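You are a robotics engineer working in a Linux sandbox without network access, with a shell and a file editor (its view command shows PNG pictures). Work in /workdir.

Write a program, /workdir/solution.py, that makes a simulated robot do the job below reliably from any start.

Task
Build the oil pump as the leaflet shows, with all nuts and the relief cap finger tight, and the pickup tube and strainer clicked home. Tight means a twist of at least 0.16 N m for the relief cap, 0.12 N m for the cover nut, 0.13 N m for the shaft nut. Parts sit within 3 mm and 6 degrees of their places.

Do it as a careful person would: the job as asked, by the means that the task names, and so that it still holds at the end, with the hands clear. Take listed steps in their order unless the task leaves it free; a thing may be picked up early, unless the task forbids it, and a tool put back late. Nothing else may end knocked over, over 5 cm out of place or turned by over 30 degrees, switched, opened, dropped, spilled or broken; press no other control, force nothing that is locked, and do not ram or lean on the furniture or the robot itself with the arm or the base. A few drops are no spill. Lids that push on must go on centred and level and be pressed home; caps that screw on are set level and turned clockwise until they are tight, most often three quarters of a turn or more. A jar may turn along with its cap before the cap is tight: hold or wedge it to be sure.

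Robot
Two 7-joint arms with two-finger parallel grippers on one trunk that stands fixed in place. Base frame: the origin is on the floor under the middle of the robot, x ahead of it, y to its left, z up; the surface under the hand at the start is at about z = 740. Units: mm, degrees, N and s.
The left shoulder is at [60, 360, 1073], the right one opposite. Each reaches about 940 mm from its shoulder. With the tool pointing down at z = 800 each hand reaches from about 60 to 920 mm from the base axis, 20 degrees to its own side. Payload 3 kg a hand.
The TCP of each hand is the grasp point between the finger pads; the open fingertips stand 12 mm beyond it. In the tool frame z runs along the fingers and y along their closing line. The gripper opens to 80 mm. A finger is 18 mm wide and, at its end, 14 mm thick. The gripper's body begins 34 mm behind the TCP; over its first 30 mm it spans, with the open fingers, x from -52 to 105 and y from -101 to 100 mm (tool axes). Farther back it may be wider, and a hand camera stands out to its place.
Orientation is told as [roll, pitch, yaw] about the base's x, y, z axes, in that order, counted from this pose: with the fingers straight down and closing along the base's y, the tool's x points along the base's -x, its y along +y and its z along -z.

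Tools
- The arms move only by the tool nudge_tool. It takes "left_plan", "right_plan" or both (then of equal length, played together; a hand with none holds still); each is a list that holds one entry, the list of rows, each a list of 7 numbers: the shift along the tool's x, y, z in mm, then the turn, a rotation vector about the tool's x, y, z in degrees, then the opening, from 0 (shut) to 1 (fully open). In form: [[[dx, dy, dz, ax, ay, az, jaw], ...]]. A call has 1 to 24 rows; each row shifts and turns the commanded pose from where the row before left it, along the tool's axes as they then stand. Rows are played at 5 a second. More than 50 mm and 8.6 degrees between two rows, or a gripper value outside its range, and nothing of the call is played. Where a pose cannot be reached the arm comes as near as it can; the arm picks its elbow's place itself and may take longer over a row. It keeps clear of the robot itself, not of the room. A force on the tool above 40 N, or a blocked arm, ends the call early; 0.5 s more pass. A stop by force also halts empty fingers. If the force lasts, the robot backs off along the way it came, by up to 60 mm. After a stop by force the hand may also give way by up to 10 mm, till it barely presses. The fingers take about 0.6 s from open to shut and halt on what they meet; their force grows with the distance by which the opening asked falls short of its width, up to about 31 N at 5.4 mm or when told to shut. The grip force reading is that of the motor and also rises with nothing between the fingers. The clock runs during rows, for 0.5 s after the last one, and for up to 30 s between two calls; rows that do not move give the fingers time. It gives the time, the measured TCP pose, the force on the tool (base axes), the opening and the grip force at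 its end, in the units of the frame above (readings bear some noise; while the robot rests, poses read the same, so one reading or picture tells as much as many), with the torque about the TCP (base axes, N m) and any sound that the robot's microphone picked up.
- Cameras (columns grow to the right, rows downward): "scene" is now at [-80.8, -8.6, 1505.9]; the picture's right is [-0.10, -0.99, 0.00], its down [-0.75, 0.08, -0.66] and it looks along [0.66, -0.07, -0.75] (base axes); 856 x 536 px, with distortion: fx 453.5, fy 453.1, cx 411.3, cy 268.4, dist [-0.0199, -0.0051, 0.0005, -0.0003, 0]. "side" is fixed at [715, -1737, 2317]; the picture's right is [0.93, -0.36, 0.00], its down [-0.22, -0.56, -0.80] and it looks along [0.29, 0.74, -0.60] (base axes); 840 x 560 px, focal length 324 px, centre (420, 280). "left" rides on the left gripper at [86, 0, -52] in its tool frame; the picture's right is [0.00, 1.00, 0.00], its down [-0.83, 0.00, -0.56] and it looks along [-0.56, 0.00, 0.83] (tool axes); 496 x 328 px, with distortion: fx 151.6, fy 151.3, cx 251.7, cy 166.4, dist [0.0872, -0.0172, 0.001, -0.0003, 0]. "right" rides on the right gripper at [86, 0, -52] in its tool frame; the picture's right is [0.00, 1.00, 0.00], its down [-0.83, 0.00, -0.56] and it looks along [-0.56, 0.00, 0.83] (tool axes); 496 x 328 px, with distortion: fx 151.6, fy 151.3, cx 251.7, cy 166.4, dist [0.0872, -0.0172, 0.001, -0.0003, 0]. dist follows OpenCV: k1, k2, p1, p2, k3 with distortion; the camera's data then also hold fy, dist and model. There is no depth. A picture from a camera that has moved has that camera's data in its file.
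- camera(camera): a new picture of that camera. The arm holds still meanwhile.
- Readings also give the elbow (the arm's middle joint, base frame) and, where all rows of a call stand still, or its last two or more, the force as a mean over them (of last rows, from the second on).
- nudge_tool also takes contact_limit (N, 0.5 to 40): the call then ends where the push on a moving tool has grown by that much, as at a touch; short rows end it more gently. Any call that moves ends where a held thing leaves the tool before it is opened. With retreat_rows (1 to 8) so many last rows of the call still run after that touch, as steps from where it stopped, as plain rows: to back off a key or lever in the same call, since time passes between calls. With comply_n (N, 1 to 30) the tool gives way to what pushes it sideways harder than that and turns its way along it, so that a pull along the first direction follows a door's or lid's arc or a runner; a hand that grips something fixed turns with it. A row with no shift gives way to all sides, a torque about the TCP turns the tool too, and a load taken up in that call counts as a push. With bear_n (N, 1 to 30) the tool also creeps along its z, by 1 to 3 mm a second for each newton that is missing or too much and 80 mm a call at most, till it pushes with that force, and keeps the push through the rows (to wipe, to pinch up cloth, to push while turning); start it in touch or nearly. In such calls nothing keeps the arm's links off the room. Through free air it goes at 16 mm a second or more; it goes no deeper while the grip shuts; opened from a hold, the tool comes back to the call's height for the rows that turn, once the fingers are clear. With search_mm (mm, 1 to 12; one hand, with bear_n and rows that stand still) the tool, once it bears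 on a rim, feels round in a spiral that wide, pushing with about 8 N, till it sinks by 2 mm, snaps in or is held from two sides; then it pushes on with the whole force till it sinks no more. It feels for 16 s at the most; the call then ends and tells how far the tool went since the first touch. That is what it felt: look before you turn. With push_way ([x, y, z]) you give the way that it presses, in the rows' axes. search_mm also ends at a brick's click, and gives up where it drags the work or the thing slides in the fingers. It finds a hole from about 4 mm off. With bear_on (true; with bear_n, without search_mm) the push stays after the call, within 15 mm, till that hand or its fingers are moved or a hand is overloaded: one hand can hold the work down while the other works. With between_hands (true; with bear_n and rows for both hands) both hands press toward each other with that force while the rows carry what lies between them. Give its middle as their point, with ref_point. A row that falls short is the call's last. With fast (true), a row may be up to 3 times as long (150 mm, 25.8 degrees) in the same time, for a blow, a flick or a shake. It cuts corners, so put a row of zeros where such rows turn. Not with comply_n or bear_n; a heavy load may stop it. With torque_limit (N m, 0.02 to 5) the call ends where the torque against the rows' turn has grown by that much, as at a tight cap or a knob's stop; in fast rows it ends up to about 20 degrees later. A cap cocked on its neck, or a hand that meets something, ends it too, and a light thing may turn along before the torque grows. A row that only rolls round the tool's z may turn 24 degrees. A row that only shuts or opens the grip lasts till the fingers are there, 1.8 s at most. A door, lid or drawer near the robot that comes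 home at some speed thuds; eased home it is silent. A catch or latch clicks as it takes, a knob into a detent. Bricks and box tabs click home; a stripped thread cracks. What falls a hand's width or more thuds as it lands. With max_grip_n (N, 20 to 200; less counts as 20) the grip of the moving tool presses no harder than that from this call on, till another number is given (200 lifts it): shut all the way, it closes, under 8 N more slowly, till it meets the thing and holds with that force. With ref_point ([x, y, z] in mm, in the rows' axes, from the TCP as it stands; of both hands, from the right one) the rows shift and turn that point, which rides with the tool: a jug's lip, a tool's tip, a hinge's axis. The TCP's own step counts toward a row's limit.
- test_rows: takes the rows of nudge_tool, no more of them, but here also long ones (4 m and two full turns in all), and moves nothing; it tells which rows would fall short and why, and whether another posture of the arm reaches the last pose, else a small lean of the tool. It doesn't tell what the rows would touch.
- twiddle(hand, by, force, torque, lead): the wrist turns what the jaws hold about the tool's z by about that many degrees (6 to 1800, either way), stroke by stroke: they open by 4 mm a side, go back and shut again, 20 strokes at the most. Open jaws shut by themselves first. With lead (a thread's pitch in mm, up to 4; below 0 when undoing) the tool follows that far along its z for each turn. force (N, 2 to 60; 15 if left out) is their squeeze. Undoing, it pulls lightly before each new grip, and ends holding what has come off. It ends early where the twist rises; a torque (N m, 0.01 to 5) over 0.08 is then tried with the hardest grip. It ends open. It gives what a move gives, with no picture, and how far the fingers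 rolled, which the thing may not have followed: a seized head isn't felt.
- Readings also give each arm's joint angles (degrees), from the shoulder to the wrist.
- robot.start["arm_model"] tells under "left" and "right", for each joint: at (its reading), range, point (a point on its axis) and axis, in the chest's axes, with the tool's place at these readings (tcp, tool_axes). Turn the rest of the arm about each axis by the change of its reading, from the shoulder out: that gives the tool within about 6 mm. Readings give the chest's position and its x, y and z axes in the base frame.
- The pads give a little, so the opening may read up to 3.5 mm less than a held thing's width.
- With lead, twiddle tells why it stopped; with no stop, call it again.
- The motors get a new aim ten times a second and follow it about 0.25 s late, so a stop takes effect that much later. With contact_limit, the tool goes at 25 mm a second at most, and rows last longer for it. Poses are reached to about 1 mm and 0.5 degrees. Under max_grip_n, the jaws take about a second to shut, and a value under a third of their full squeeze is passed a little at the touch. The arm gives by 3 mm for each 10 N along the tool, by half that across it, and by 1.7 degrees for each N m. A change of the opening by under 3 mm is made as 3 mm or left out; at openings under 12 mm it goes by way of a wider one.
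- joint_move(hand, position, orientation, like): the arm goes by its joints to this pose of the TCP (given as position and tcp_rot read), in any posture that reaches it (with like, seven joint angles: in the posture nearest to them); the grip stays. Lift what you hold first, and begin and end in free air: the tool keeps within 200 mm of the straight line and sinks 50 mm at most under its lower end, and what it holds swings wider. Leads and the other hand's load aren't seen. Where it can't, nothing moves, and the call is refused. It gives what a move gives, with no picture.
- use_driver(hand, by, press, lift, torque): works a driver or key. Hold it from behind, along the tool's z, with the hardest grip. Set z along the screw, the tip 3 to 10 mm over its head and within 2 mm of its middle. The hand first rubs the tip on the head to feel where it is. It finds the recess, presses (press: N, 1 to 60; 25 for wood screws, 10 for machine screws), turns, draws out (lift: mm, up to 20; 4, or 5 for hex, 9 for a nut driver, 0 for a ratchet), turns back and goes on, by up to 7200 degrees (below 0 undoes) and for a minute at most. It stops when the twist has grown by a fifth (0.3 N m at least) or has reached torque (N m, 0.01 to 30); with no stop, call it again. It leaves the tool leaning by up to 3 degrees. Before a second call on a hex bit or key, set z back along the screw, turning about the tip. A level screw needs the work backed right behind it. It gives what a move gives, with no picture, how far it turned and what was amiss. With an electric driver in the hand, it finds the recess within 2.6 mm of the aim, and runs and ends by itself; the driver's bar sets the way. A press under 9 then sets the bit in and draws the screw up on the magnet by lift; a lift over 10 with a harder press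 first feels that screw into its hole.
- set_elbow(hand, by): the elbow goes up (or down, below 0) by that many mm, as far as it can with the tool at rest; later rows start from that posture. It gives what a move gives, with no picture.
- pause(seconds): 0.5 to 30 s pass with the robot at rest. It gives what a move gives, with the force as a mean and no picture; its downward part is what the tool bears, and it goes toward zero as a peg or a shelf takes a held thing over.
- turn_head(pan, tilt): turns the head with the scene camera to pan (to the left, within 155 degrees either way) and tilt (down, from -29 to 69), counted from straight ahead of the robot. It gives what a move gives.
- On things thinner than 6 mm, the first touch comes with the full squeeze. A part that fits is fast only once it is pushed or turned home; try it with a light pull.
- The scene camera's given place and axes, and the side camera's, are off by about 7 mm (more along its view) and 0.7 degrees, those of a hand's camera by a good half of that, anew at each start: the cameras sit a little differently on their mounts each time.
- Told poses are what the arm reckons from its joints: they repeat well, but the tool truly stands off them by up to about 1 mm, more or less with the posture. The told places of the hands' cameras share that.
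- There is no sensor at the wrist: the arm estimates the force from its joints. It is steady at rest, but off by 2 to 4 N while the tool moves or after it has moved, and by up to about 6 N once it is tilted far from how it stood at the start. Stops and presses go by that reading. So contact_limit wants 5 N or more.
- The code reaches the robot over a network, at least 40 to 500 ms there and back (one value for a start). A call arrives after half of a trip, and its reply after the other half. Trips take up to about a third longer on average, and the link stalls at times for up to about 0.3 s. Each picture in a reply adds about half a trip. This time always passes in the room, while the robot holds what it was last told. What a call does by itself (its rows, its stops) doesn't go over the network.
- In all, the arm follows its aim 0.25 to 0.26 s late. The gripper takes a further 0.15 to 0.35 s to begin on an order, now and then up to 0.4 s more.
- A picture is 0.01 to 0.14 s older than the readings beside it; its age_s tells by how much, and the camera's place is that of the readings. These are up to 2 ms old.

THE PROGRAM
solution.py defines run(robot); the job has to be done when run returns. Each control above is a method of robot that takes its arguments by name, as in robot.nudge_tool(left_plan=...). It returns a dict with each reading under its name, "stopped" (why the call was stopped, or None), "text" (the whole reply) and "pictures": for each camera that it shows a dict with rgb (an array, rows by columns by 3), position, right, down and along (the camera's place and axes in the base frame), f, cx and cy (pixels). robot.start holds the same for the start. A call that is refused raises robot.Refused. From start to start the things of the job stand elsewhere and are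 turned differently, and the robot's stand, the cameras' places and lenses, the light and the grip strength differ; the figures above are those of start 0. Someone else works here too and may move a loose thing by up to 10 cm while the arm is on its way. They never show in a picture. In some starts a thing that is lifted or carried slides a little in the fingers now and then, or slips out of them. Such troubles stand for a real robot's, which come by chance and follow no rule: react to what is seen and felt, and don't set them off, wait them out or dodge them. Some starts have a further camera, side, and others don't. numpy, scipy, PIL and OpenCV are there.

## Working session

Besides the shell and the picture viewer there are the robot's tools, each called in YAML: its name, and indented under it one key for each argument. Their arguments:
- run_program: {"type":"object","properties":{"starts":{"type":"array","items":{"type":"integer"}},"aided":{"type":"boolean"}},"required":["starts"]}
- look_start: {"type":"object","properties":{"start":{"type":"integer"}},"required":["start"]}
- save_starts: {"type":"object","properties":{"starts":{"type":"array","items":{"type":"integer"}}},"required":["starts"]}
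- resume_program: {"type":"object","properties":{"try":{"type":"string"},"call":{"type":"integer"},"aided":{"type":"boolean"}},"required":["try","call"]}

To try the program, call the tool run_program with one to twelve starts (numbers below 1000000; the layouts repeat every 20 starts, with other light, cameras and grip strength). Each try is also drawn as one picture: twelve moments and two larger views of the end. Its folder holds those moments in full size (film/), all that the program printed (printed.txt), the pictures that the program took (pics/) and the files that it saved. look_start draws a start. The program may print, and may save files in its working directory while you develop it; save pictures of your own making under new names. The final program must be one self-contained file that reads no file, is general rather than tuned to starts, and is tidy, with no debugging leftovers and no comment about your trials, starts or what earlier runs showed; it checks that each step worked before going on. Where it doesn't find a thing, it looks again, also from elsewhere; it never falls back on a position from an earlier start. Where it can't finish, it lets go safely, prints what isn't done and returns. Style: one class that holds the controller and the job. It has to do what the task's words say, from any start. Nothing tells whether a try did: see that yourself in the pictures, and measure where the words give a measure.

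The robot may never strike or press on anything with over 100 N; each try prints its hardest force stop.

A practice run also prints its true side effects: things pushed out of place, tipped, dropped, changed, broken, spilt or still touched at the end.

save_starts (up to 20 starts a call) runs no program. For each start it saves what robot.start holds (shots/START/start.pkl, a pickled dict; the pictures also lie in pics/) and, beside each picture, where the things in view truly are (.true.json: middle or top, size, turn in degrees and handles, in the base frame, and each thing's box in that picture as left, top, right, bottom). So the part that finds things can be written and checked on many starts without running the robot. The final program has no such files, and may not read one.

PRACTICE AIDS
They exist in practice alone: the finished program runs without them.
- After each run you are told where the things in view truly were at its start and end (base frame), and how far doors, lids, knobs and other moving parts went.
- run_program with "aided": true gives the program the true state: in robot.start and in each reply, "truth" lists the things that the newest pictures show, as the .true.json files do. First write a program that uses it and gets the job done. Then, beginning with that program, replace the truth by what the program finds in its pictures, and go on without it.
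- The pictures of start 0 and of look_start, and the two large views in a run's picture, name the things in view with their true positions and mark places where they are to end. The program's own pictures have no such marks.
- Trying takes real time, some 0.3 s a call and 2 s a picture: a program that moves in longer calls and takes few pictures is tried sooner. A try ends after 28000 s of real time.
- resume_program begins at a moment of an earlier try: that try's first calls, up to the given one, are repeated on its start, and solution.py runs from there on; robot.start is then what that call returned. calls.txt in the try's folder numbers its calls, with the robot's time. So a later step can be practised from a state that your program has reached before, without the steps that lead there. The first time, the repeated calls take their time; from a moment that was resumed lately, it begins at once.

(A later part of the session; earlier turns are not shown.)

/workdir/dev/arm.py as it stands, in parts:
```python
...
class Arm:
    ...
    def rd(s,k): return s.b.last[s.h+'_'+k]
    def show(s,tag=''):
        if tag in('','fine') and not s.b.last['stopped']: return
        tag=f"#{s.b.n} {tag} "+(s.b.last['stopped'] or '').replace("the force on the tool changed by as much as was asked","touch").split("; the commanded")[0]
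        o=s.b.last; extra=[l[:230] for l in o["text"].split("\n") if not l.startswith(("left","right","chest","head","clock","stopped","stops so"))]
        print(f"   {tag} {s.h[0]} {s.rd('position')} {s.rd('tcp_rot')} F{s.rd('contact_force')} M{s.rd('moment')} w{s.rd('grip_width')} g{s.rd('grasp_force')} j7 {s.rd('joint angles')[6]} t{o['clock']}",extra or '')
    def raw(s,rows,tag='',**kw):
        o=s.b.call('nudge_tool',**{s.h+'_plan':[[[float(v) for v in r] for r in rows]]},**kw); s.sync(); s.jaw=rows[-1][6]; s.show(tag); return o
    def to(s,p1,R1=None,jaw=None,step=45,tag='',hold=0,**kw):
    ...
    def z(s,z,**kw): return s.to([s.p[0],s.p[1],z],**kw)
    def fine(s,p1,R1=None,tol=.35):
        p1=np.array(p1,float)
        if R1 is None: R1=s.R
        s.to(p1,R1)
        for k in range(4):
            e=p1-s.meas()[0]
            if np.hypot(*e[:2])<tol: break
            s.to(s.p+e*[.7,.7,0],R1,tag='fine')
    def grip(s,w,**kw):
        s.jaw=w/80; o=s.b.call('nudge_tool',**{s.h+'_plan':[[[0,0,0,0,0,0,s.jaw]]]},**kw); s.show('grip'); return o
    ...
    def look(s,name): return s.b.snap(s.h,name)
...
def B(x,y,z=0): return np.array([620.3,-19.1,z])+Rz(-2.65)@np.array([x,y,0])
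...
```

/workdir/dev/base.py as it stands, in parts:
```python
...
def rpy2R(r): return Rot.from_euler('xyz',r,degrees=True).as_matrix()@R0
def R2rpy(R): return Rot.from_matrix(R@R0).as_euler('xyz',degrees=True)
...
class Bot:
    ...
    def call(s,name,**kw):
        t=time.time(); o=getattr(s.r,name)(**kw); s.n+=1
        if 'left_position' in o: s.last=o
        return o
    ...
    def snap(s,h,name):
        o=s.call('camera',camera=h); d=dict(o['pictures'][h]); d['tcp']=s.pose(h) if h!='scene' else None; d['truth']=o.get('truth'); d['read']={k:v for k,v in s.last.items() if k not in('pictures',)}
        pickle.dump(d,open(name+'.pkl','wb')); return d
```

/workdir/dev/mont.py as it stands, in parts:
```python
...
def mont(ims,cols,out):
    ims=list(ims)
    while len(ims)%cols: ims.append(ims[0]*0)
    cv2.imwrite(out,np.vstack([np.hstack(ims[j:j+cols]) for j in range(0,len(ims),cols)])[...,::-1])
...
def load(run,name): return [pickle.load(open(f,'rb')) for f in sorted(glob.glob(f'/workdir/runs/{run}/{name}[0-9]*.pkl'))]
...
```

View /workdir/v/a.png

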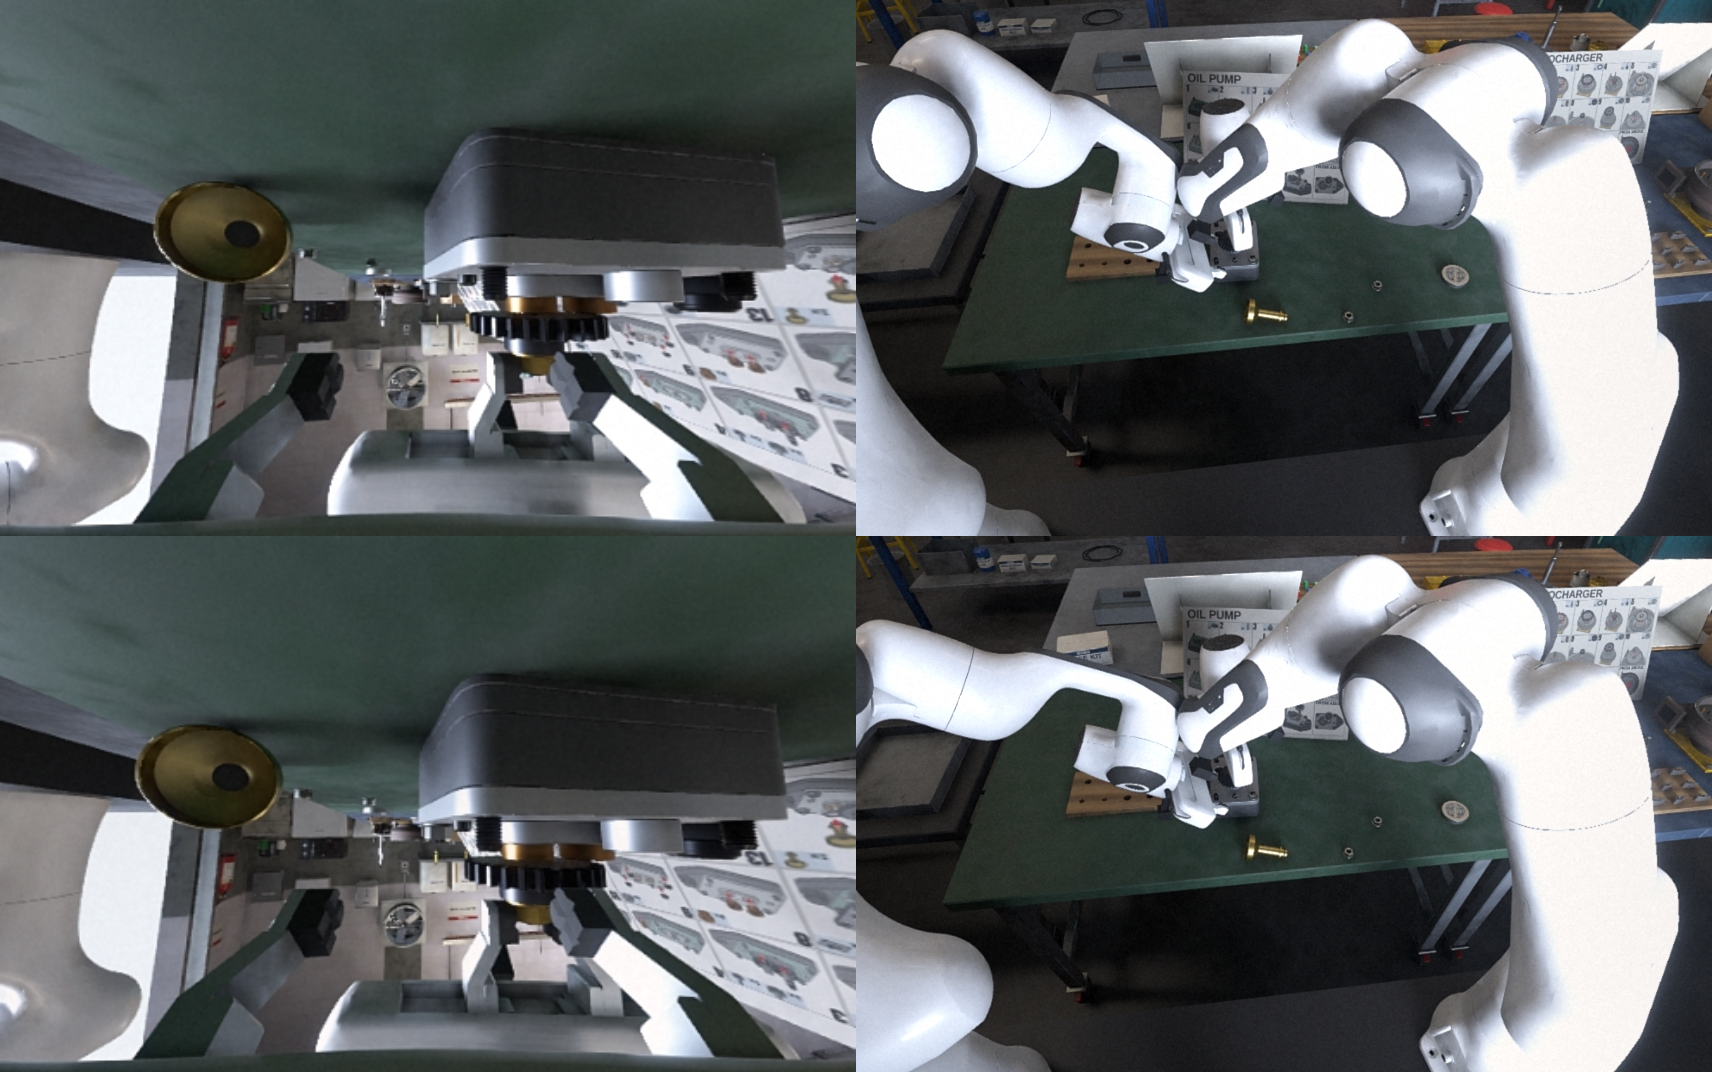

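```bash
cd /workdir
cat > dev/kin.py <<'E'
import sys; sys.path.insert(0,'/workdir/dev')
from base import *
def Rz(a):
    a=np.radians(a); return np.array([[np.cos(a),-np.sin(a),0],[np.sin(a),np.cos(a),0],[0,0,1]])
def Ryaw(yaw,pitch=0,roll=0): return rpy2R([roll,pitch,yaw])
class Kin:
    def __init__(s,start,h):
        m=start['arm_model'][h]; s.q0=np.array(m['at']); s.lim=np.array(m['range']); o=np.array(start['chest position']); A=np.array(start['chest axes']).T
        s.P=np.array(m['point'])@A.T+o; s.A=np.array(m['axis'])@A.T; s.tcp=A@m['tcp']+o; s.Rt=A@np.array(m['tool_axes']).T
        side=1 if h=='right' else -1
        w=s.P[5]; a6=s.A[5]*side; f=s.A[4]*np.sign(s.A[4]@(w-s.P[3])); z=s.Rt[:,2]; x=s.Rt[:,0]; y=s.Rt[:,1]; t=s.tcp
        # (last joint that moves it, a, b, r)
        s.caps=[(3,s.P[3]-60*s.A[3],s.P[3]+60*s.A[3],65),(4,w-384*f,w-230*f,60),(4,w-230*f+20*a6,w-100*f+90*a6,40),(4,w-100*f+90*a6,w+80*a6,42),(4,w+50*a6,w+85*a6,52),
                (5,w-5*a6,w+20*a6,52),(5,t-250*z,t-160*z,47),(6,t-150*z,t-110*z,46),(6,t-72*z-75*y,t-72*z+75*y,33),(6,t-66*z-38*x,t-66*z+90*x,21)]
    def fk(s,q):
        R=np.eye(3); p=np.zeros(3); T=[]; ax=[]; pt=[]
        for i in range(7):
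            a=R@s.A[i]; c=R@s.P[i]+p; ax.append(a); pt.append(c)
            Q=Rot.from_rotvec(a*np.radians(q[i]-s.q0[i])).as_matrix(); R=Q@R; p=Q@(p-c)+c; T.append((R,p))
        return R@s.tcp+p,R@s.Rt,T,np.array(ax),np.array(pt)
    def ik(s,q,p,R,rest=None,n=30,k=0.):
        q=np.array(q,float)
        for it in range(n):
            p0,R0_,T,ax,pt=s.fk(q); e=np.r_[(p-p0)/300,Rot.from_matrix(R@R0_.T).as_rotvec()]
            J=np.vstack([np.cross(ax,p0-pt).T/300,ax.T]); Ji=J.T@np.linalg.inv(J@J.T+1e-4*np.eye(6)); d=Ji@e
            if rest is not None: d+=k*(np.eye(7)-Ji@J)@np.radians(rest-q)
            d*=min(1,.3/np.abs(d).max()); q=np.clip(q+np.degrees(d),s.lim[:,0]+2,s.lim[:,1]-2)
            if np.abs(e).max()<1e-4 and rest is None: break
        return q,np.abs(e).max()
    def follow(s,q,p1,R1,**kw):
        p,R=s.fk(q)[:2]; rv=Rot.from_matrix(R.T@R1).as_rotvec(); n=12
        for t in np.arange(1,n+1)/n: q,e=s.ik(q,p+t*(p1-p),R@Rot.from_rotvec(t*rv).as_matrix(),n=5 if t<1 else 15,**kw)
        return q,e
    def balls(s,q):
        T=s.fk(q)[2]; o=[]
        for k,(j,a,b,r) in enumerate(s.caps):
            for t in np.linspace(0,1,6): o.append([*(T[j][0]@(a+t*(b-a))+T[j][1]),r,k])
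        return np.array(o)
def gap(a,b):
    d=np.linalg.norm(a[:,None,:3]-b[None,:,:3],axis=-1)-a[:,None,3]-b[None,:,3]; i,j=np.unravel_index(d.argmin(),d.shape); return round(d.min()),int(a[i,4]),int(b[j,4])
if __name__=='__main__':
    st=pickle.load(open('/workdir/shots/0/start.pkl','rb')); L=Kin(st,'left'); R=Kin(st,'right')
    qr=[40.4,33.4,-8.7,106.6,7.2,40.4,-72.3]
    for ql in([9.4,17.9,15.4,132.0,91.7,35.6,-138.9],[13.2,28.1,17.2,123.9,97.8,30.6,-143.4],[-26.3,51.1,61.5,124.1,71.7,1.7,-138.0]):
        a,b=L.balls(ql),R.balls(qr); print(L.fk(ql)[0].round(1),R2rpy(L.fk(ql)[1]).round(1),R.fk(qr)[0].round(1),gap(a,b),gap(a[a[:,4]<7],b[b[:,4]<7]))
    print(L.follow(L.q0,np.array([546.4,24.3,835.3]),Ryaw(-80,-50)))
    print(R.follow(R.q0,np.array([603,-18.3,846.8]),Ryaw(100)))
E
python dev/kin.py
```

```text
[538.6  74.7 878.7] [  0.2 -50.2 -80.3] [602.7 -18.7 846.5] (50, 4, 4) (50, 4, 4)
[546.6  24.1 835. ] [  0.  -50.1 -79.9] [602.7 -18.7 846.5] (1, 4, 4) (1, 4, 4)
[550.6  21.4 829.9] [ -0.2 -50.  -79.4] [602.7 -18.7 846.5] (-5, 4, 4) (-5, 4, 4)
(array([  -2.57065232,   31.90719855,   34.22339634,  123.67135686,
         93.05121593,   22.9618645 , -144.24330063]), np.float64(9.617608478182465e-05))
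(array([ 16.73522242,  34.43252532,  16.50232364, 106.14470001,
       -14.06328064,  41.40391631, -58.89984993]), np.float64(5.406116048902732e-06))
```

```bash
cd /workdir; cat > dev/t2.py <<'E'
from kin import *
st=pickle.load(open('/workdir/shots/0/start.pkl','rb')); L=Kin(st,'left'); R=Kin(st,'right')
def fam(K,p,Rm,via=None):
    out=[]
    q,e=K.follow(K.q0,p+[0,0,100],via) if via is not None else (K.q0,0)
    q,e=K.follow(q,p,Rm)
    for j3 in(-25,0,25):
        rest=q.copy(); rest[2]=j3; qq=q
        for it in range(6):
            rest=qq.copy(); rest[2]=j3; qq,e=K.ik(qq,p,Rm,rest=rest,k=1.,n=3)
        qq,e=K.ik(qq,p,Rm)
        if e<3e-3: out.append(qq)
    return out
for S in([603,-18],[450,30],[450,-200],[710,30],[710,-200]):
  S=np.array([*S,0.])
  for yl,tl,yr,tr in((-90,60,90,25),(-70,60,90,25),(-50,60,90,25),(-70,60,70,25),(-70,70,90,0),(-90,70,90,0),(-70,60,110,25),(-40,65,60,25),(-20,65,60,25)):
    Rh=Ryaw(yl,-tl); u=Rz(yl)@[1,0,0]; p=S+[0,0,817]-33*u-Rh@[0,0,12]
    QL=fam(L,p,Rh); QR=[]
    for d in(-15,15): QR+=fam(R,S+[0,0,849],Ryaw(yr+d,-tr))
    if not QL or not QR: print(S,yl,tl,yr,tr,'unreach',len(QL),len(QR)); continue
    G=[gap(*(lambda a,b:(a[a[:,4]<7],b[b[:,4]<7]))(L.balls(a),R.balls(b))) for a in QL for b in QR]
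    G2=[gap(L.balls(a),R.balls(b)) for a in QL for b in QR]
    print(S,yl,tl,yr,tr,len(QL),len(QR),'arms',min(G),max(G),'all',min(G2),QL[len(QL)//2].round(),QR[len(QR)//2].round())
E
cd dev; python t2.py
```

```text
[603. -18.   0.] -90 60 90 25 3 6 arms (62, 3, 4) (117, 4, 4) all (41, 9, 9) [  20.   37.    1.  112.   90.   53. -143.] [  49.   35.  -23.  107.   55.   47. -115.]
[603. -18.   0.] -70 60 90 25 3 6 arms (51, 4, 4) (96, 5, 4) all (38, 8, 8) [  26.   33.    1.  119.  118.   42. -152.] [  49.   35.  -23.  107.   55.   47. -115.]
[603. -18.   0.] -50 60 90 25 unreach 0 6
[603. -18.   0.] -70 60 70 25 3 6 arms (37, 5, 4) (91, 5, 4) all (17, 8, 8) [  26.   33.    1.  119.  118.   42. -152.] [  51.   33.  -22.  112.   61.   36. -102.]
[603. -18.   0.] -70 70 90 0 3 6 arms (58, 1, 3) (107, 5, 4) all (24, 9, 9) [  23.   35.    1.  121.  123.   55. -159.] [ 52.  35. -22. 106.  18.  42. -84.]
[603. -18.   0.] -90 70 90 0 3 6 arms (73, 2, 4) (101, 4, 6) all (26, 9, 9) [  18.   40.    1.  111.   96.   63. -149.] [ 52.  35. -22. 106.  18.  42. -84.]
[603. -18.   0.] -70 60 110 25 3 6 arms (57, 4, 4) (97, 4, 4) all (41, 9, 9) [  26.   33.    1.  119.  118.   42. -152.] [  47.   38.  -23.  101.   48.   58. -128.]
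[603. -18.   0.] -40 65 60 25 unreach 0 6
[603. -18.   0.] -20 65 60 25 unreach 0 6
[450.  30.   0.] -90 60 90 25 3 6 arms (81, 3, 4) (113, 5, 4) all (41, 9, 9) [  22.   21.    0.  141.  101.   55. -160.] [  66.   22.  -23.  129.   63.   34. -115.]
[450.  30.   0.] -70 60 90 25 3 6 arms (59, 5, 4) (91, 5, 4) all (38, 8, 8) [  28.   17.    0.  148.  131.   49. -167.] [  66.   22.  -23.  129.   63.   34. -115.]
[450.  30.   0.] -50 60 90 25 unreach 0 6
[450.  30.   0.] -70 60 70 25 3 6 arms (67, 5, 4) (123, 5, 6) all (17, 8, 8) [  28.   17.    0.  148.  131.   49. -167.] [  70.   22.  -23.  131.   73.   24. -103.]
[450.  30.   0.] -70 70 90 0 3 6 arms (86, 5, 4) (113, 5, 6) all (24, 9, 9) [  24.   21.    0.  149.  131.   63. -172.] [ 67.  23. -22. 127.  15.  33. -71.]
[450.  30.   0.] -90 70 90 0 3 6 arms (105, 2, 6) (110, 4, 6) all (26, 9, 9) [  18.   25.    0.  140.  102.   66. -165.] [ 67.  23. -22. 127.  15.  33. -71.]
[450.  30.   0.] -70 60 110 25 3 6 arms (73, 5, 4) (97, 5, 4) all (41, 9, 9) [  28.   17.    0.  148.  131.   49. -167.] [  64.   24.  -23.  125.   54.   44. -126.]
[450.  30.   0.] -40 65 60 25 unreach 0 6
[450.  30.   0.] -20 65 60 25 unreach 0 6
[ 450. -200.    0.] -90 60 90 25 3 6 arms (47, 4, 4) (68, 4, 4) all (41, 9, 9) [  47.   35.    1.  115.  117.   41. -150.] [  43.    8.  -24.  148.   54.   36. -134.]
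[ 450. -200.    0.] -70 60 90 25 unreach 0 6
[ 450. -200.    0.] -50 60 90 25 unreach 0 6
[ 450. -200.    0.] -70 60 70 25 unreach 0 6
[ 450. -200.    0.] -70 70 90 0 3 6 arms (55, 5, 4) (81, 5, 4) all (24, 9, 9) [  50.   34.    0.  122.  155.   47. -170.] [ 48.   6. -24. 152.   6.  22. -87.]
[ 450. -200.    0.] -90 70 90 0 3 6 arms (91, 5, 4) (109, 4, 6) all (26, 9, 9) [  44.   37.    1.  117.  123.   53. -157.] [ 48.   6. -24. 152.   6.  22. -87.]
[ 450. -200.    0.] -70 60 110 25 unreach 0 6
[ 450. -200.    0.] -40 65 60 25 unreach 0 6
[ 450. -200.    0.] -20 65 60 25 1 6 arms (74, 5, 5) (110, 6, 5) all (-23, 9, 8) [  -1.   77.   68.  123. -154.   88.  117.] [  48.    6.  -25.  152.   76.   22. -122.]
[710.  30.   0.] -90 60 90 25 3 6 arms (67, 3, 4) (131, 4, 6) all (41, 9, 9) [  12.   49.    1.   91.   78.   59. -133.] [  42.   54.  -23.   74.   52.   60. -105.]
[710.  30.   0.] -70 60 90 25 3 6 arms (55, 3, 4) (100, 5, 4) all (38, 8, 8) [  16.   42.    2.  103.  102.   44. -140.] [  42.   54.  -23.   74.   52.   60. -105.]
[710.  30.   0.] -50 60 90 25 1 6 arms (114, 6, 4) (148, 6, 4) all (17, 8, 8) [-20.  64.  41. 115. -28. -30. -32.] [  42.   54.  -23.   74.   52.   60. -105.]
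[710.  30.   0.] -70 60 70 25 3 6 arms (48, 4, 4) (103, 5, 4) all (17, 8, 8) [  16.   42.    2.  103.  102.   44. -140.] [ 45.  50. -22.  82.  54.  47. -90.]
[710.  30.   0.] -70 70 90 0 3 6 arms (46, 3, 4) (98, 5, 4) all (24, 9, 9) [  14.   44.    1.  104.  109.   54. -148.] [ 46.  56. -23.  69.  22.  59. -84.]
[710.  30.   0.] -90 70 90 0 3 6 arms (56, 2, 4) (98, 4, 6) all (26, 9, 9) [  10.   52.    1.   90.   85.   67. -139.] [ 46.  56. -23.  69.  22.  59. -84.]
[710.  30.   0.] -70 60 110 25 3 6 arms (62, 4, 4) (101, 4, 4) all (41, 9, 9) [  16.   42.    2.  103.  102.   44. -140.] [  39.   60.  -23.   61.   48.   73. -119.]
[710.  30.   0.] -40 65 60 25 unreach 0 6
[710.  30.   0.] -20 65 60 25 unreach 0 6
[ 710. -200.    0.] -90 60 90 25 3 6 arms (49, 4, 4) (81, 4, 4) all (41, 9, 9) [  30.   65.    3.   64.   79.   47. -116.] [  28.   42.  -23.   94.   48.   60. -125.]
[ 710. -200.    0.] -70 60 90 25 3 6 arms (89, 4, 4) (138, 4, 4) all (38, 8, 8) [ -2.  81.  56.  83.  -8.  -4. -65.] [  28.   42.  -23.   94.   48.   60. -125.]
[ 710. -200.    0.] -50 60 90 25 2 6 arms (114, 6, 4) (141, 6, 4) all (17, 8, 8) [ 22.  67.  23.  84. -11. -25. -17.] [  28.   42.  -23.   94.   48.   60. -125.]
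[ 710. -200.    0.] -70 60 70 25 3 6 arms (57, 4, 4) (121, 4, 4) all (17, 8, 8) [ -2.  81.  56.  83.  -8.  -4. -65.] [  30.   39.  -23.  101.   55.   49. -112.]
[ 710. -200.    0.] -70 70 90 0 3 6 arms (62, 4, 4) (90, 4, 4) all (24, 9, 9) [ -8.  96.  69.  82. -22.  -6. -69.] [  33.   39.  -22.   99.   19.   46. -103.]
[ 710. -200.    0.] -90 70 90 0 3 6 arms (38, 3, 4) (90, 4, 4) all (26, 9, 9) [  29.   67.    2.   64.   91.   53. -126.] [  33.   39.  -22.   99.   19.   46. -103.]
[ 710. -200.    0.] -70 60 110 25 3 6 arms (113, 4, 4) (144, 6, 4) all (41, 9, 9) [ -2.  81.  56.  83.  -8.  -4. -65.] [  27.   46.  -24.   86.   42.   70. -139.]
[ 710. -200.    0.] -40 65 60 25 unreach 0 6
[ 710. -200.    0.] -20 65 60 25 3 6 arms (55, 6, 4) (106, 6, 5) all (-23, 9, 8) [ 81.  83. -53.  84.  19. -17.  50.] [  31.   38.  -23.  104.   57.   43. -105.]
```

```bash
cd /workdir; cat > dev/e12.py <<'E'
def tr(b,cam,names):
    o=b.call('camera',camera=cam); print('  T',[(t['name'][:9],t['centre'],t['foot_top_z'][0],t['yaw'],t['tilt']) for t in o['truth'] if any(n in t['name'] for n in names)])
def run(robot):
    b=Bot(robot); b.call('pause',seconds=.5); L=Arm(b,'left'); R=Arm(b,'right')
    N=['drive','shaft nut','body']
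    R.grip(33); S=B(-17.5,0,850); R.z(870); R.to(S+[0,0,20],40); R.to(S+[0,0,20],Ryaw(100,-20))
    def nutpose(y): return S+Rz(y)@[-1,0,0]*0,Ryaw(y,-20)
    R.fine(*nutpose(100)); R.grip(0); tr(b,'right',N)
    yaw,tilt=-90,58
    Rh=Ryaw(yaw,-tilt); u=Rz(yaw)@[1,0,0]
    c=B(-17.5,0,822)-33*u
    p=c-Rh@[0,0,12]
    L.to([p[0]-150*u[0],p[1]-150*u[1],980],Rh,jaw=0)
    L.to(p-Rh[:,2]*60); L.look('h0')
    L.to(p-Rh[:,2]*10,step=10,contact_limit=10,tag='near'); L.look('h1'); R.look('h2'); b.snap('scene','h3')
    L.to(p+Rh[:,2]*8,step=2,contact_limit=6,tag='touch'); tr(b,'right',N)
    L.raw([[0,0,0,0,0,0,0]]*3,bear_n=20,bear_on=True,tag='bear'); L.look('h4'); R.look('h5'); b.snap('scene','h6'); tr(b,'right',N)
    R.show('start'); print(L.rd('joint angles'),R.rd('joint angles'))
    for k in range(1,13):
        R.to(*nutpose(100-3*k),hold=2,tag='inc'); tr(b,'right',N)
    L.show('L')
    R.grip(31); L.to(L.p-Rh[:,2]*100); tr(b,'right',N)
    R.z(920)
E
cat dev/base.py dev/arm.py dev/e12.py > solution.py
```

```text
(no output)
```

resume_program:
  try: "runs/013_start0"
  call: 484
  aided: true

```text
start 0: the program ran to its end; ended at 679 s after 51 calls; force stops 0; side effects: none; picture: runs/015_start0/film.png
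truly, at the start (base frame, mm): oil pump body middle [644.0, -20.0, 772.0], turned -3.0 degrees; dowel middle [624.0, 322.0, 765.0], turned -90.0 degrees; dowel middle [624.0, 272.0, 765.0], turned -90.0 degrees; long-shaft gear middle [680.0, 83.0, 790.0], turned 29.0 degrees; short-shaft gear middle [807.0, 189.0, 773.0], turned 51.0 degrees; relief plunger middle [594.0, 75.0, 753.0], turned -53.0 degrees; relief spring middle [533.0, 302.0, 758.0], turned 26.0 degrees; pump cover middle [629.0, -358.0, 752.0], turned 2.0 degrees; flanged bush middle [534.0, 242.0, 752.0], turned -78.0 degrees; flanged bush middle [495.0, 15.0, 752.0], turned 108.0 degrees; drive gear middle [705.0, -209.0, 750.0], turned -137.0 degrees; relief cap middle [545.0, 399.0, 755.0], turned -17.0 degrees; cover nut middle [500.0, -319.0, 745.0], turned 27.0 degrees; cover nut middle [427.0, -238.0, 745.0], turned 17.0 degrees; cover nut middle [579.0, -154.0, 745.0], turned 108.0 degrees; cover nut middle [730.0, -409.0, 745.0], turned -167.0 degrees
truly, at the end (base frame, mm): oil pump body middle [644.0, -20.0, 772.0], turned -3.0 degrees; dowel middle [674.0, -31.0, 775.0], turned -93.0 degrees; dowel middle [567.0, -17.0, 775.0], turned -93.0 degrees; long-shaft gear middle [603.0, -19.0, 795.0], turned 135.0 degrees; short-shaft gear middle [639.0, -20.0, 778.0], turned -86.0 degrees; pump cover middle [620.0, -20.0, 792.0], turned -3.0 degrees; flanged bush middle [639.0, -21.0, 799.0], turned -81.0 degrees; flanged bush middle [603.0, -19.0, 799.0], turned 97.0 degrees; drive gear middle [603.0, -19.0, 822.0], turned -50.0 degrees; relief cap middle [718.0, -24.0, 796.0], turned 32.0 degrees; cover nut middle [500.0, -319.0, 745.0], turned 27.0 degrees; cover nut middle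 [427.0, -238.0, 745.0], turned 17.0 degrees; cover nut middle [562.0, -56.0, 796.0], turned 47.0 degrees; cover nut middle [730.0, -409.0, 745.0], turned -167.0 degrees; shaft nut middle [603.0, -19.0, 837.0], turned -25.0 degrees; pickup tube middle [441.0, -72.0, 759.0], turned -80.0 degrees
aft nut', [603.0, -19.0, 837.0], 832.0, -5.0, 0)]
   #34 inc  r [602.7, -19.3, 849.8] [0.1, -19.9, 82.1] F[1.0, -3.8, 0.5] M[0.09, 0.0, 0.11] w18.2 g31.0 j7 -81.0 t666.0 
  T [('oil pump ', [644.0, -20.0, 772.0], 740.0, -3.0, 0), ('drive gea', [603.0, -19.0, 822.0], 812.0, -49.0, 0), ('shaft nut', [603.0, -19.0, 837.0], 832.0, -8.0, 0)]
   #36 inc  r [602.7, -19.3, 849.8] [0.0, -19.9, 79.2] F[3.0, -5.0, 0.5] M[0.2, 0.1, 0.11] w18.2 g31.2 j7 -78.4 t667.4 
  T [('oil pump ', [644.0, -20.0, 772.0], 740.0, -3.0, 0), ('drive gea', [603.0, -19.0, 822.0], 812.0, -49.0, 0), ('shaft nut', [603.0, -19.0, 837.0], 832.0, -11.0, 0)]
   #38 inc  r [602.8, -19.3, 849.7] [0.1, -19.8, 76.1] F[-0.6, -4.1, 0.5] M[0.02, 0.0, 0.11] w18.2 g31.6 j7 -75.4 t668.7 
  T [('oil pump ', [644.0, -20.0, 772.0], 740.0, -3.0, 0), ('drive gea', [603.0, -19.0, 822.0], 812.0, -50.0, 0), ('shaft nut', [603.0, -19.0, 837.0], 832.0, -14.0, 0)]
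   #40 inc  r [602.7, -19.2, 849.7] [0.1, -19.8, 73.3] F[1.1, -3.3, 1.1] M[-0.06, 0.03, 0.12] w18.2 g30.9 j7 -72.7 t670.1 
  T [('oil pump ', [644.0, -20.0, 772.0], 740.0, -3.0, 0), ('drive gea', [603.0, -19.0, 822.0], 812.0, -50.0, 0), ('shaft nut', [603.0, -19.0, 837.0], 832.0, -17.0, 0)]
   #42 inc  r [602.6, -19.5, 849.6] [0.1, -19.8, 69.9] F[0.3, -2.9, 0.8] M[-0.08, -0.12, 0.11] w18.2 g30.8 j7 -69.5 t671.4 
  T [('oil pump ', [644.0, -20.0, 772.0], 740.0, -3.0, 0), ('drive gea', [603.0, -19.0, 822.0], 812.0, -50.0, 0), ('shaft nut', [603.0, -19.0, 837.0], 832.0, -20.0, 0)]
   #44 inc  r [602.6, -19.6, 849.6] [0.1, -20.0, 67.0] F[2.6, -4.2, 1.5] M[-0.12, 0.06, 0.12] w18.2 g31.0 j7 -66.8 t672.7 
  T [('oil pump ', [644.0, -20.0, 772.0], 740.0, -3.0, 0), ('drive gea', [603.0, -19.0, 822.0], 812.0, -50.0, 0), ('shaft nut', [603.0, -19.0, 837.0], 832.0, -23.0, 0)]
   #46 inc  r [602.7, -19.5, 849.6] [0.2, -19.9, 64.4] F[-2.1, -5.4, 1.5] M[0.04, -0.1, 0.11] w18.2 g31.0 j7 -64.0 t674.0 
  T [('oil pump ', [644.0, -20.0, 772.0], 740.0, -3.0, 0), ('drive gea', [603.0, -19.0, 822.0], 812.0, -50.0, 0), ('shaft nut', [603.0, -19.0, 837.0], 832.0, -25.0, 0)]
   #47 L  l [607.2, 23.8, 828.7] [0.7, -57.9, -90.2] F[2.8, 13.3, 13.9] M[-0.06, 0.1, -0.04] w0.0 g24.6 j7 -140.3 t674.0 
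   #48 grip  r [602.3, -19.3, 850.0] [0.1, -20.0, 64.4] F[1.6, -2.1, 0.8] M[0.09, 0.0, 0.08] w31.2 g0.0 j7 -64.1 t676.2 
  T [('oil pump ', [644.0, -20.0, 772.0], 740.0, -3.0, 0), ('drive gea', [603.0, -19.0, 822.0], 812.0, -50.0, 0), ('shaft nut', [603.0, -19.0, 837.0], 832.0, -25.0, 0)]
```

```bash
cd /workdir; cut -c1-230 runs/015_start0/printed.txt | head -70; cat > dev/t1.py <<'E'
import sys; sys.path.insert(0,'/workdir/dev')
from mont import *
D=load('015_start0','h')
ims=[cv2.resize(d['rgb'],(856,536)) for d in D]
mont([ims[1],ims[5],ims[4],ims[6]],2,'/workdir/v/a.png')
E
python dev/t1.py
```

```text
   #2 grip  r [603.1, -18.4, 846.4] [0.2, -0.1, -20.5] F[1.3, 0.3, 0.7] M[-0.16, 0.1, -0.04] w33.5 g0.1 j7 35.9 t638.2 
   #8 grip  r [602.6, -18.6, 849.8] [0.1, -20.0, 100.1] F[0.8, 0.6, -0.2] M[-0.1, -0.02, 0.11] w18.2 g31.3 j7 -95.9 t646.4 
  T [('oil pump ', [644.0, -20.0, 772.0], 740.0, -3.0, 0), ('drive gea', [602.0, -18.0, 822.0], 812.0, -44.0, 0), ('shaft nut', [603.0, -18.0, 837.0], 832.0, 10.0, 0)]
   #13 near  l [602.0, 32.9, 833.5] [0.0, -57.9, -90.0] F[0.6, -0.4, 1.1] M[0.17, -0.01, -0.04] w0.0 g24.2 j7 -140.1 t653.8 
   #17 touch stopped in row 8 (left hand): touch l [602.5, 24.7, 829.0] [0.0, -57.9, -90.1] F[1.4, -0.7, 0.0] M[0.04, 0.09, -0.11] w0.0 g24.4 j7 -140.2 t656.4 
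  T [('oil pump ', [644.0, -20.0, 772.0], 740.0, -3.0, 0), ('drive gea', [603.0, -18.0, 822.0], 812.0, -44.0, 0), ('shaft nut', [603.0, -19.0, 837.0], 832.0, 10.0, 0)]
   #19 bear  l [604.4, 24.3, 829.0] [0.4, -57.9, -90.3] F[-4.4, 14.2, 15.1] M[-0.06, 0.16, -0.12] w0.0 g24.8 j7 -140.3 t657.7 
  T [('oil pump ', [644.0, -20.0, 772.0], 740.0, -3.0, 0), ('drive gea', [603.0, -19.0, 822.0], 812.0, -46.0, 0), ('shaft nut', [603.0, -19.0, 837.0], 832.0, 10.0, 0)]
   #23 start  r [603.2, -19.5, 849.9] [0.1, -20.2, 99.9] F[3.7, -2.2, -0.1] M[0.08, 0.14, 0.04] w18.2 g30.7 j7 -96.0 t657.7 
[1.3, 38.9, 23.3, 112.0, 79.0, 40.6, -140.3] [26.7, 31.6, 3.0, 110.4, 31.2, 35.3, -96.0]
   #24 inc  r [603.2, -19.4, 849.9] [0.1, -20.1, 97.0] F[1.6, -4.4, 1.0] M[0.08, -0.04, 0.11] w18.2 g31.1 j7 -93.7 t659.4 
  T [('oil pump ', [644.0, -20.0, 772.0], 740.0, -3.0, 0), ('drive gea', [603.0, -19.0, 822.0], 812.0, -48.0, 0), ('shaft nut', [603.0, -19.0, 837.0], 832.0, 7.0, 0)]
   #26 inc  r [603.1, -19.4, 849.8] [0.1, -20.1, 94.1] F[1.8, -4.4, 1.8] M[0.1, 0.0, 0.17] w18.2 g30.9 j7 -91.3 t660.8 
  T [('oil pump ', [644.0, -20.0, 772.0], 740.0, -3.0, 0), ('drive gea', [603.0, -19.0, 822.0], 812.0, -49.0, 0), ('shaft nut', [603.0, -19.0, 837.0], 832.0, 4.0, 0)]
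   #28 inc  r [603.0, -19.5, 849.8] [0.1, -20.1, 91.0] F[1.1, -3.0, 1.7] M[0.01, -0.11, 0.1] w18.2 g30.5 j7 -88.8 t662.1 
  T [('oil pump ', [644.0, -20.0, 772.0], 740.0, -3.0, 0), ('drive gea', [603.0, -19.0, 822.0], 812.0, -49.0, 0), ('shaft nut', [603.0, -19.0, 837.0], 832.0, 1.0, 0)]
   #30 inc  r [602.9, -19.4, 849.8] [0.1, -20.0, 87.9] F[2.0, -4.0, 0.3] M[0.1, -0.01, 0.08] w18.2 g31.3 j7 -86.2 t663.4 
  T [('oil pump ', [644.0, -20.0, 772.0], 740.0, -3.0, 0), ('drive gea', [603.0, -19.0, 822.0], 812.0, -49.0, 0), ('shaft nut', [603.0, -19.0, 837.0], 832.0, -2.0, 0)]
   #32 inc  r [602.8, -19.3, 849.8] [0.0, -19.9, 85.2] F[3.0, -3.1, -0.1] M[-0.04, 0.21, 0.14] w18.2 g31.2 j7 -83.7 t664.7 
  T [('oil pump ', [644.0, -20.0, 772.0], 740.0, -3.0, 0), ('drive gea', [603.0, -19.0, 822.0], 812.0, -49.0, 0), ('shaft nut', [603.0, -19.0, 837.0], 832.0, -5.0, 0)]
   #34 inc  r [602.7, -19.3, 849.8] [0.1, -19.9, 82.1] F[1.0, -3.8, 0.5] M[0.09, 0.0, 0.11] w18.2 g31.0 j7 -81.0 t666.0 
  T [('oil pump ', [644.0, -20.0, 772.0], 740.0, -3.0, 0), ('drive gea', [603.0, -19.0, 822.0], 812.0, -49.0, 0), ('shaft nut', [603.0, -19.0, 837.0], 832.0, -8.0, 0)]
   #36 inc  r [602.7, -19.3, 849.8] [0.0, -19.9, 79.2] F[3.0, -5.0, 0.5] M[0.2, 0.1, 0.11] w18.2 g31.2 j7 -78.4 t667.4 
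  T [('oil pump ', [644.0, -20.0, 772.0], 740.0, -3.0, 0), ('drive gea', [603.0, -19.0, 822.0], 812.0, -49.0, 0), ('shaft nut', [603.0, -19.0, 837.0], 832.0, -11.0, 0)]
   #38 inc  r [602.8, -19.3, 849.7] [0.1, -19.8, 76.1] F[-0.6, -4.1, 0.5] M[0.02, 0.0, 0.11] w18.2 g31.6 j7 -75.4 t668.7 
  T [('oil pump ', [644.0, -20.0, 772.0], 740.0, -3.0, 0), ('drive gea', [603.0, -19.0, 822.0], 812.0, -50.0, 0), ('shaft nut', [603.0, -19.0, 837.0], 832.0, -14.0, 0)]
   #40 inc  r [602.7, -19.2, 849.7] [0.1, -19.8, 73.3] F[1.1, -3.3, 1.1] M[-0.06, 0.03, 0.12] w18.2 g30.9 j7 -72.7 t670.1 
  T [('oil pump ', [644.0, -20.0, 772.0], 740.0, -3.0, 0), ('drive gea', [603.0, -19.0, 822.0], 812.0, -50.0, 0), ('shaft nut', [603.0, -19.0, 837.0], 832.0, -17.0, 0)]
   #42 inc  r [602.6, -19.5, 849.6] [0.1, -19.8, 69.9] F[0.3, -2.9, 0.8] M[-0.08, -0.12, 0.11] w18.2 g30.8 j7 -69.5 t671.4 
  T [('oil pump ', [644.0, -20.0, 772.0], 740.0, -3.0, 0), ('drive gea', [603.0, -19.0, 822.0], 812.0, -50.0, 0), ('shaft nut', [603.0, -19.0, 837.0], 832.0, -20.0, 0)]
   #44 inc  r [602.6, -19.6, 849.6] [0.1, -20.0, 67.0] F[2.6, -4.2, 1.5] M[-0.12, 0.06, 0.12] w18.2 g31.0 j7 -66.8 t672.7 
  T [('oil pump ', [644.0, -20.0, 772.0], 740.0, -3.0, 0), ('drive gea', [603.0, -19.0, 822.0], 812.0, -50.0, 0), ('shaft nut', [603.0, -19.0, 837.0], 832.0, -23.0, 0)]
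   #46 inc  r [602.7, -19.5, 849.6] [0.2, -19.9, 64.4] F[-2.1, -5.4, 1.5] M[0.04, -0.1, 0.11] w18.2 g31.0 j7 -64.0 t674.0 
  T [('oil pump ', [644.0, -20.0, 772.0], 740.0, -3.0, 0), ('drive gea', [603.0, -19.0, 822.0], 812.0, -50.0, 0), ('shaft nut', [603.0, -19.0, 837.0], 832.0, -25.0, 0)]
   #47 L  l [607.2, 23.8, 828.7] [0.7, -57.9, -90.2] F[2.8, 13.3, 13.9] M[-0.06, 0.1, -0.04] w0.0 g24.6 j7 -140.3 t674.0 
   #48 grip  r [602.3, -19.3, 850.0] [0.1, -20.0, 64.4] F[1.6, -2.1, 0.8] M[0.09, 0.0, 0.08] w31.2 g0.0 j7 -64.1 t676.2 
  T [('oil pump ', [644.0, -20.0, 772.0], 740.0, -3.0, 0), ('drive gea', [603.0, -19.0, 822.0], 812.0, -50.0, 0), ('shaft nut', [603.0, -19.0, 837.0], 832.0, -25.0, 0)]
```

View /workdir/v/a.png

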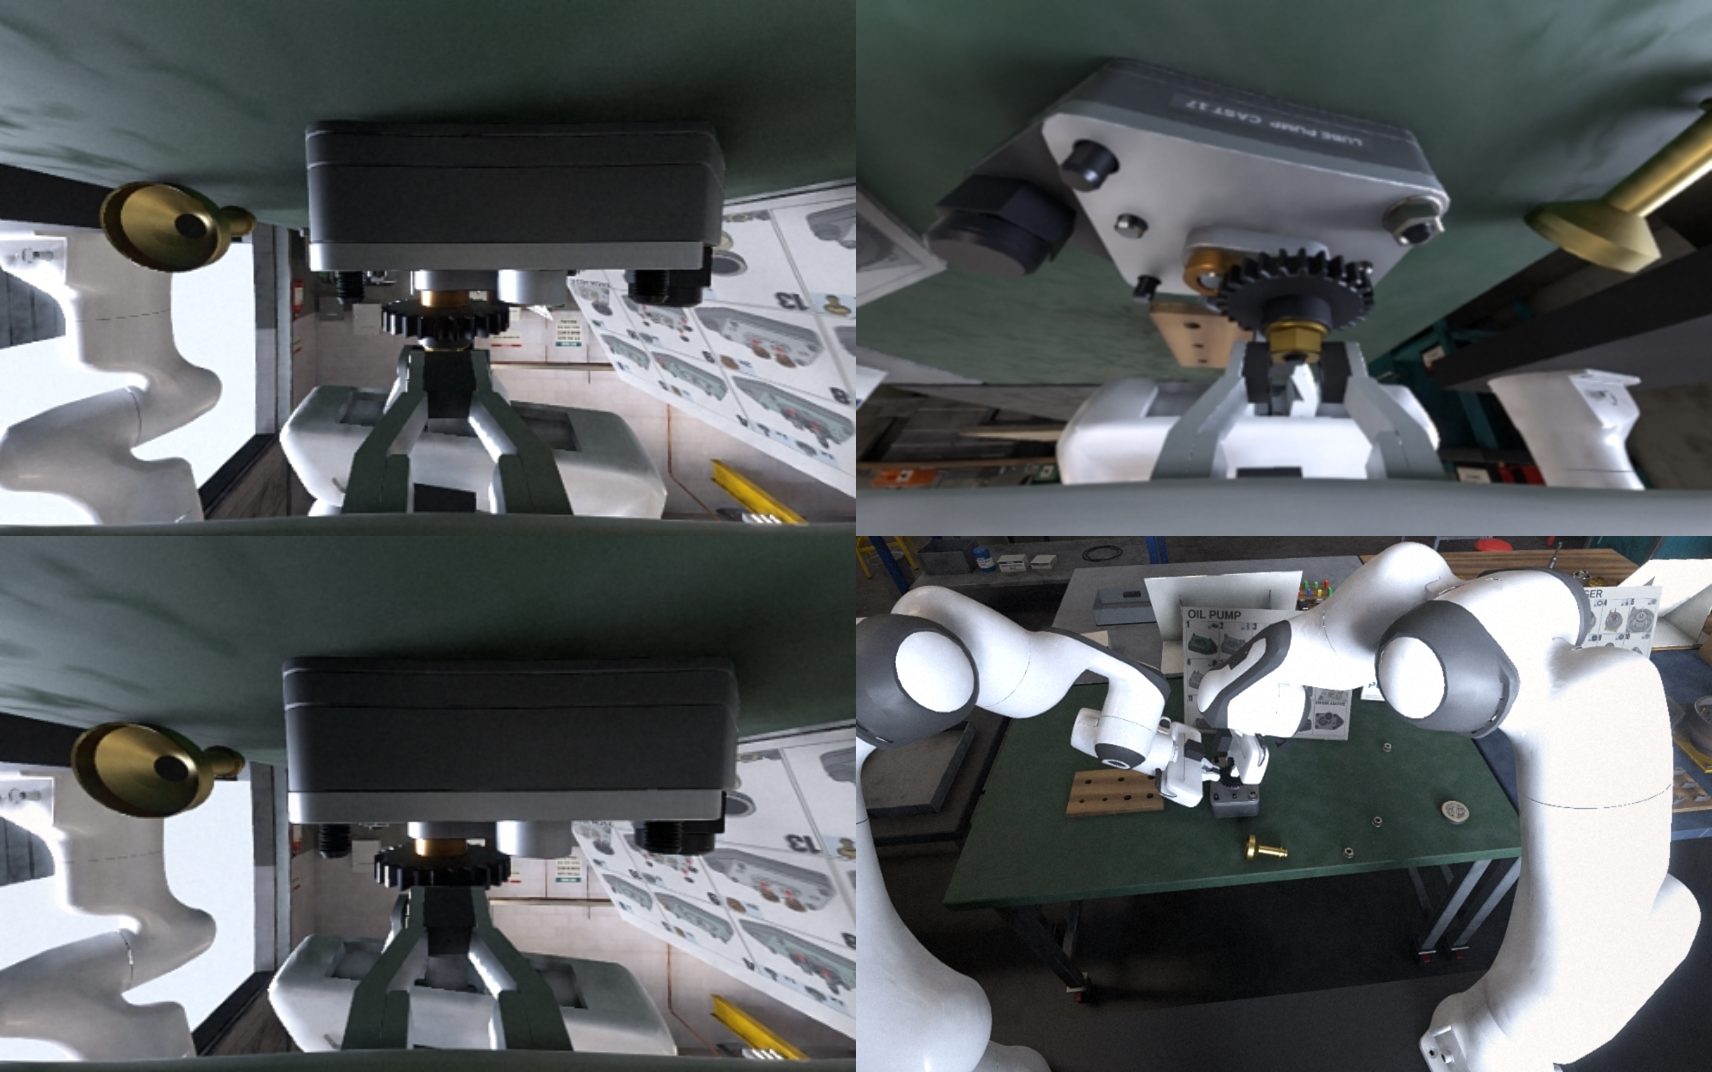

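```bash
cd /workdir
cat > dev/e13.py <<'E'
def tr(b,cam,names):
    o=b.call('camera',camera=cam); print('  T',[(t['name'][:9],t['centre'],t['foot_top_z'],t['yaw'],t['tilt']) for t in o['truth'] if any(n in t['name'] for n in names)])
def run(robot):
    b=Bot(robot); b.call('pause',seconds=.5); L=Arm(b,'left'); R=Arm(b,'right')
    N=['drive','shaft nut']
    S=np.array([602.7,-19,850])
    def nutpose(y): return S,Ryaw(y,-20)
    R.grip(33)
    Rh=Ryaw(-90,-58); u=Rz(-90)@[1,0,0]; p=S*[1,1,0]+[0,0,822]-33*u-Rh@[0,0,12]
    L.to(L.p-Rh[:,2]*15); L.to(p-Rh[:,2]*10)
    L.to(p+Rh[:,2]*8,step=2,contact_limit=6,tag='touch')
    L.to(L.p+Rh[:,2]*6,tag='press'); tr(b,'right',N)
    for k in range(10):
        R.to(*nutpose(125),jaw=33/80); R.grip(0)
        for y in(105,85,65):
            o=R.to(*nutpose(y),torque_limit=.3,tag='stroke'); tr(b,'right',N)
            if o['stopped']: break
        if o['stopped'] or R.rd('grip_width')>19.3: break
        R.grip(33)
    y=R2rpy(R.R)[2]
    for k in range(1,7):
        R.to(*nutpose(y-3*k),hold=2,tag='inc'); tr(b,'right',N)
    L.show('L')
    R.grip(33); L.to(L.p-Rh[:,2]*100); tr(b,'right',N)
    R.z(920); L.z(980); L.to([500,250,980],0,jaw=1); R.to([560,-400,950],0)
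E
cat dev/base.py dev/arm.py dev/e13.py > solution.py; tail -8 runs/015_start0/calls.txt
```

```text
528 672.7 s nudge_tool
529 672.8 s camera
530 674.0 s nudge_tool
531 674.1 s camera
532 676.2 s nudge_tool
533 677.4 s nudge_tool
534 677.5 s camera
535 678.5 s nudge_tool
```

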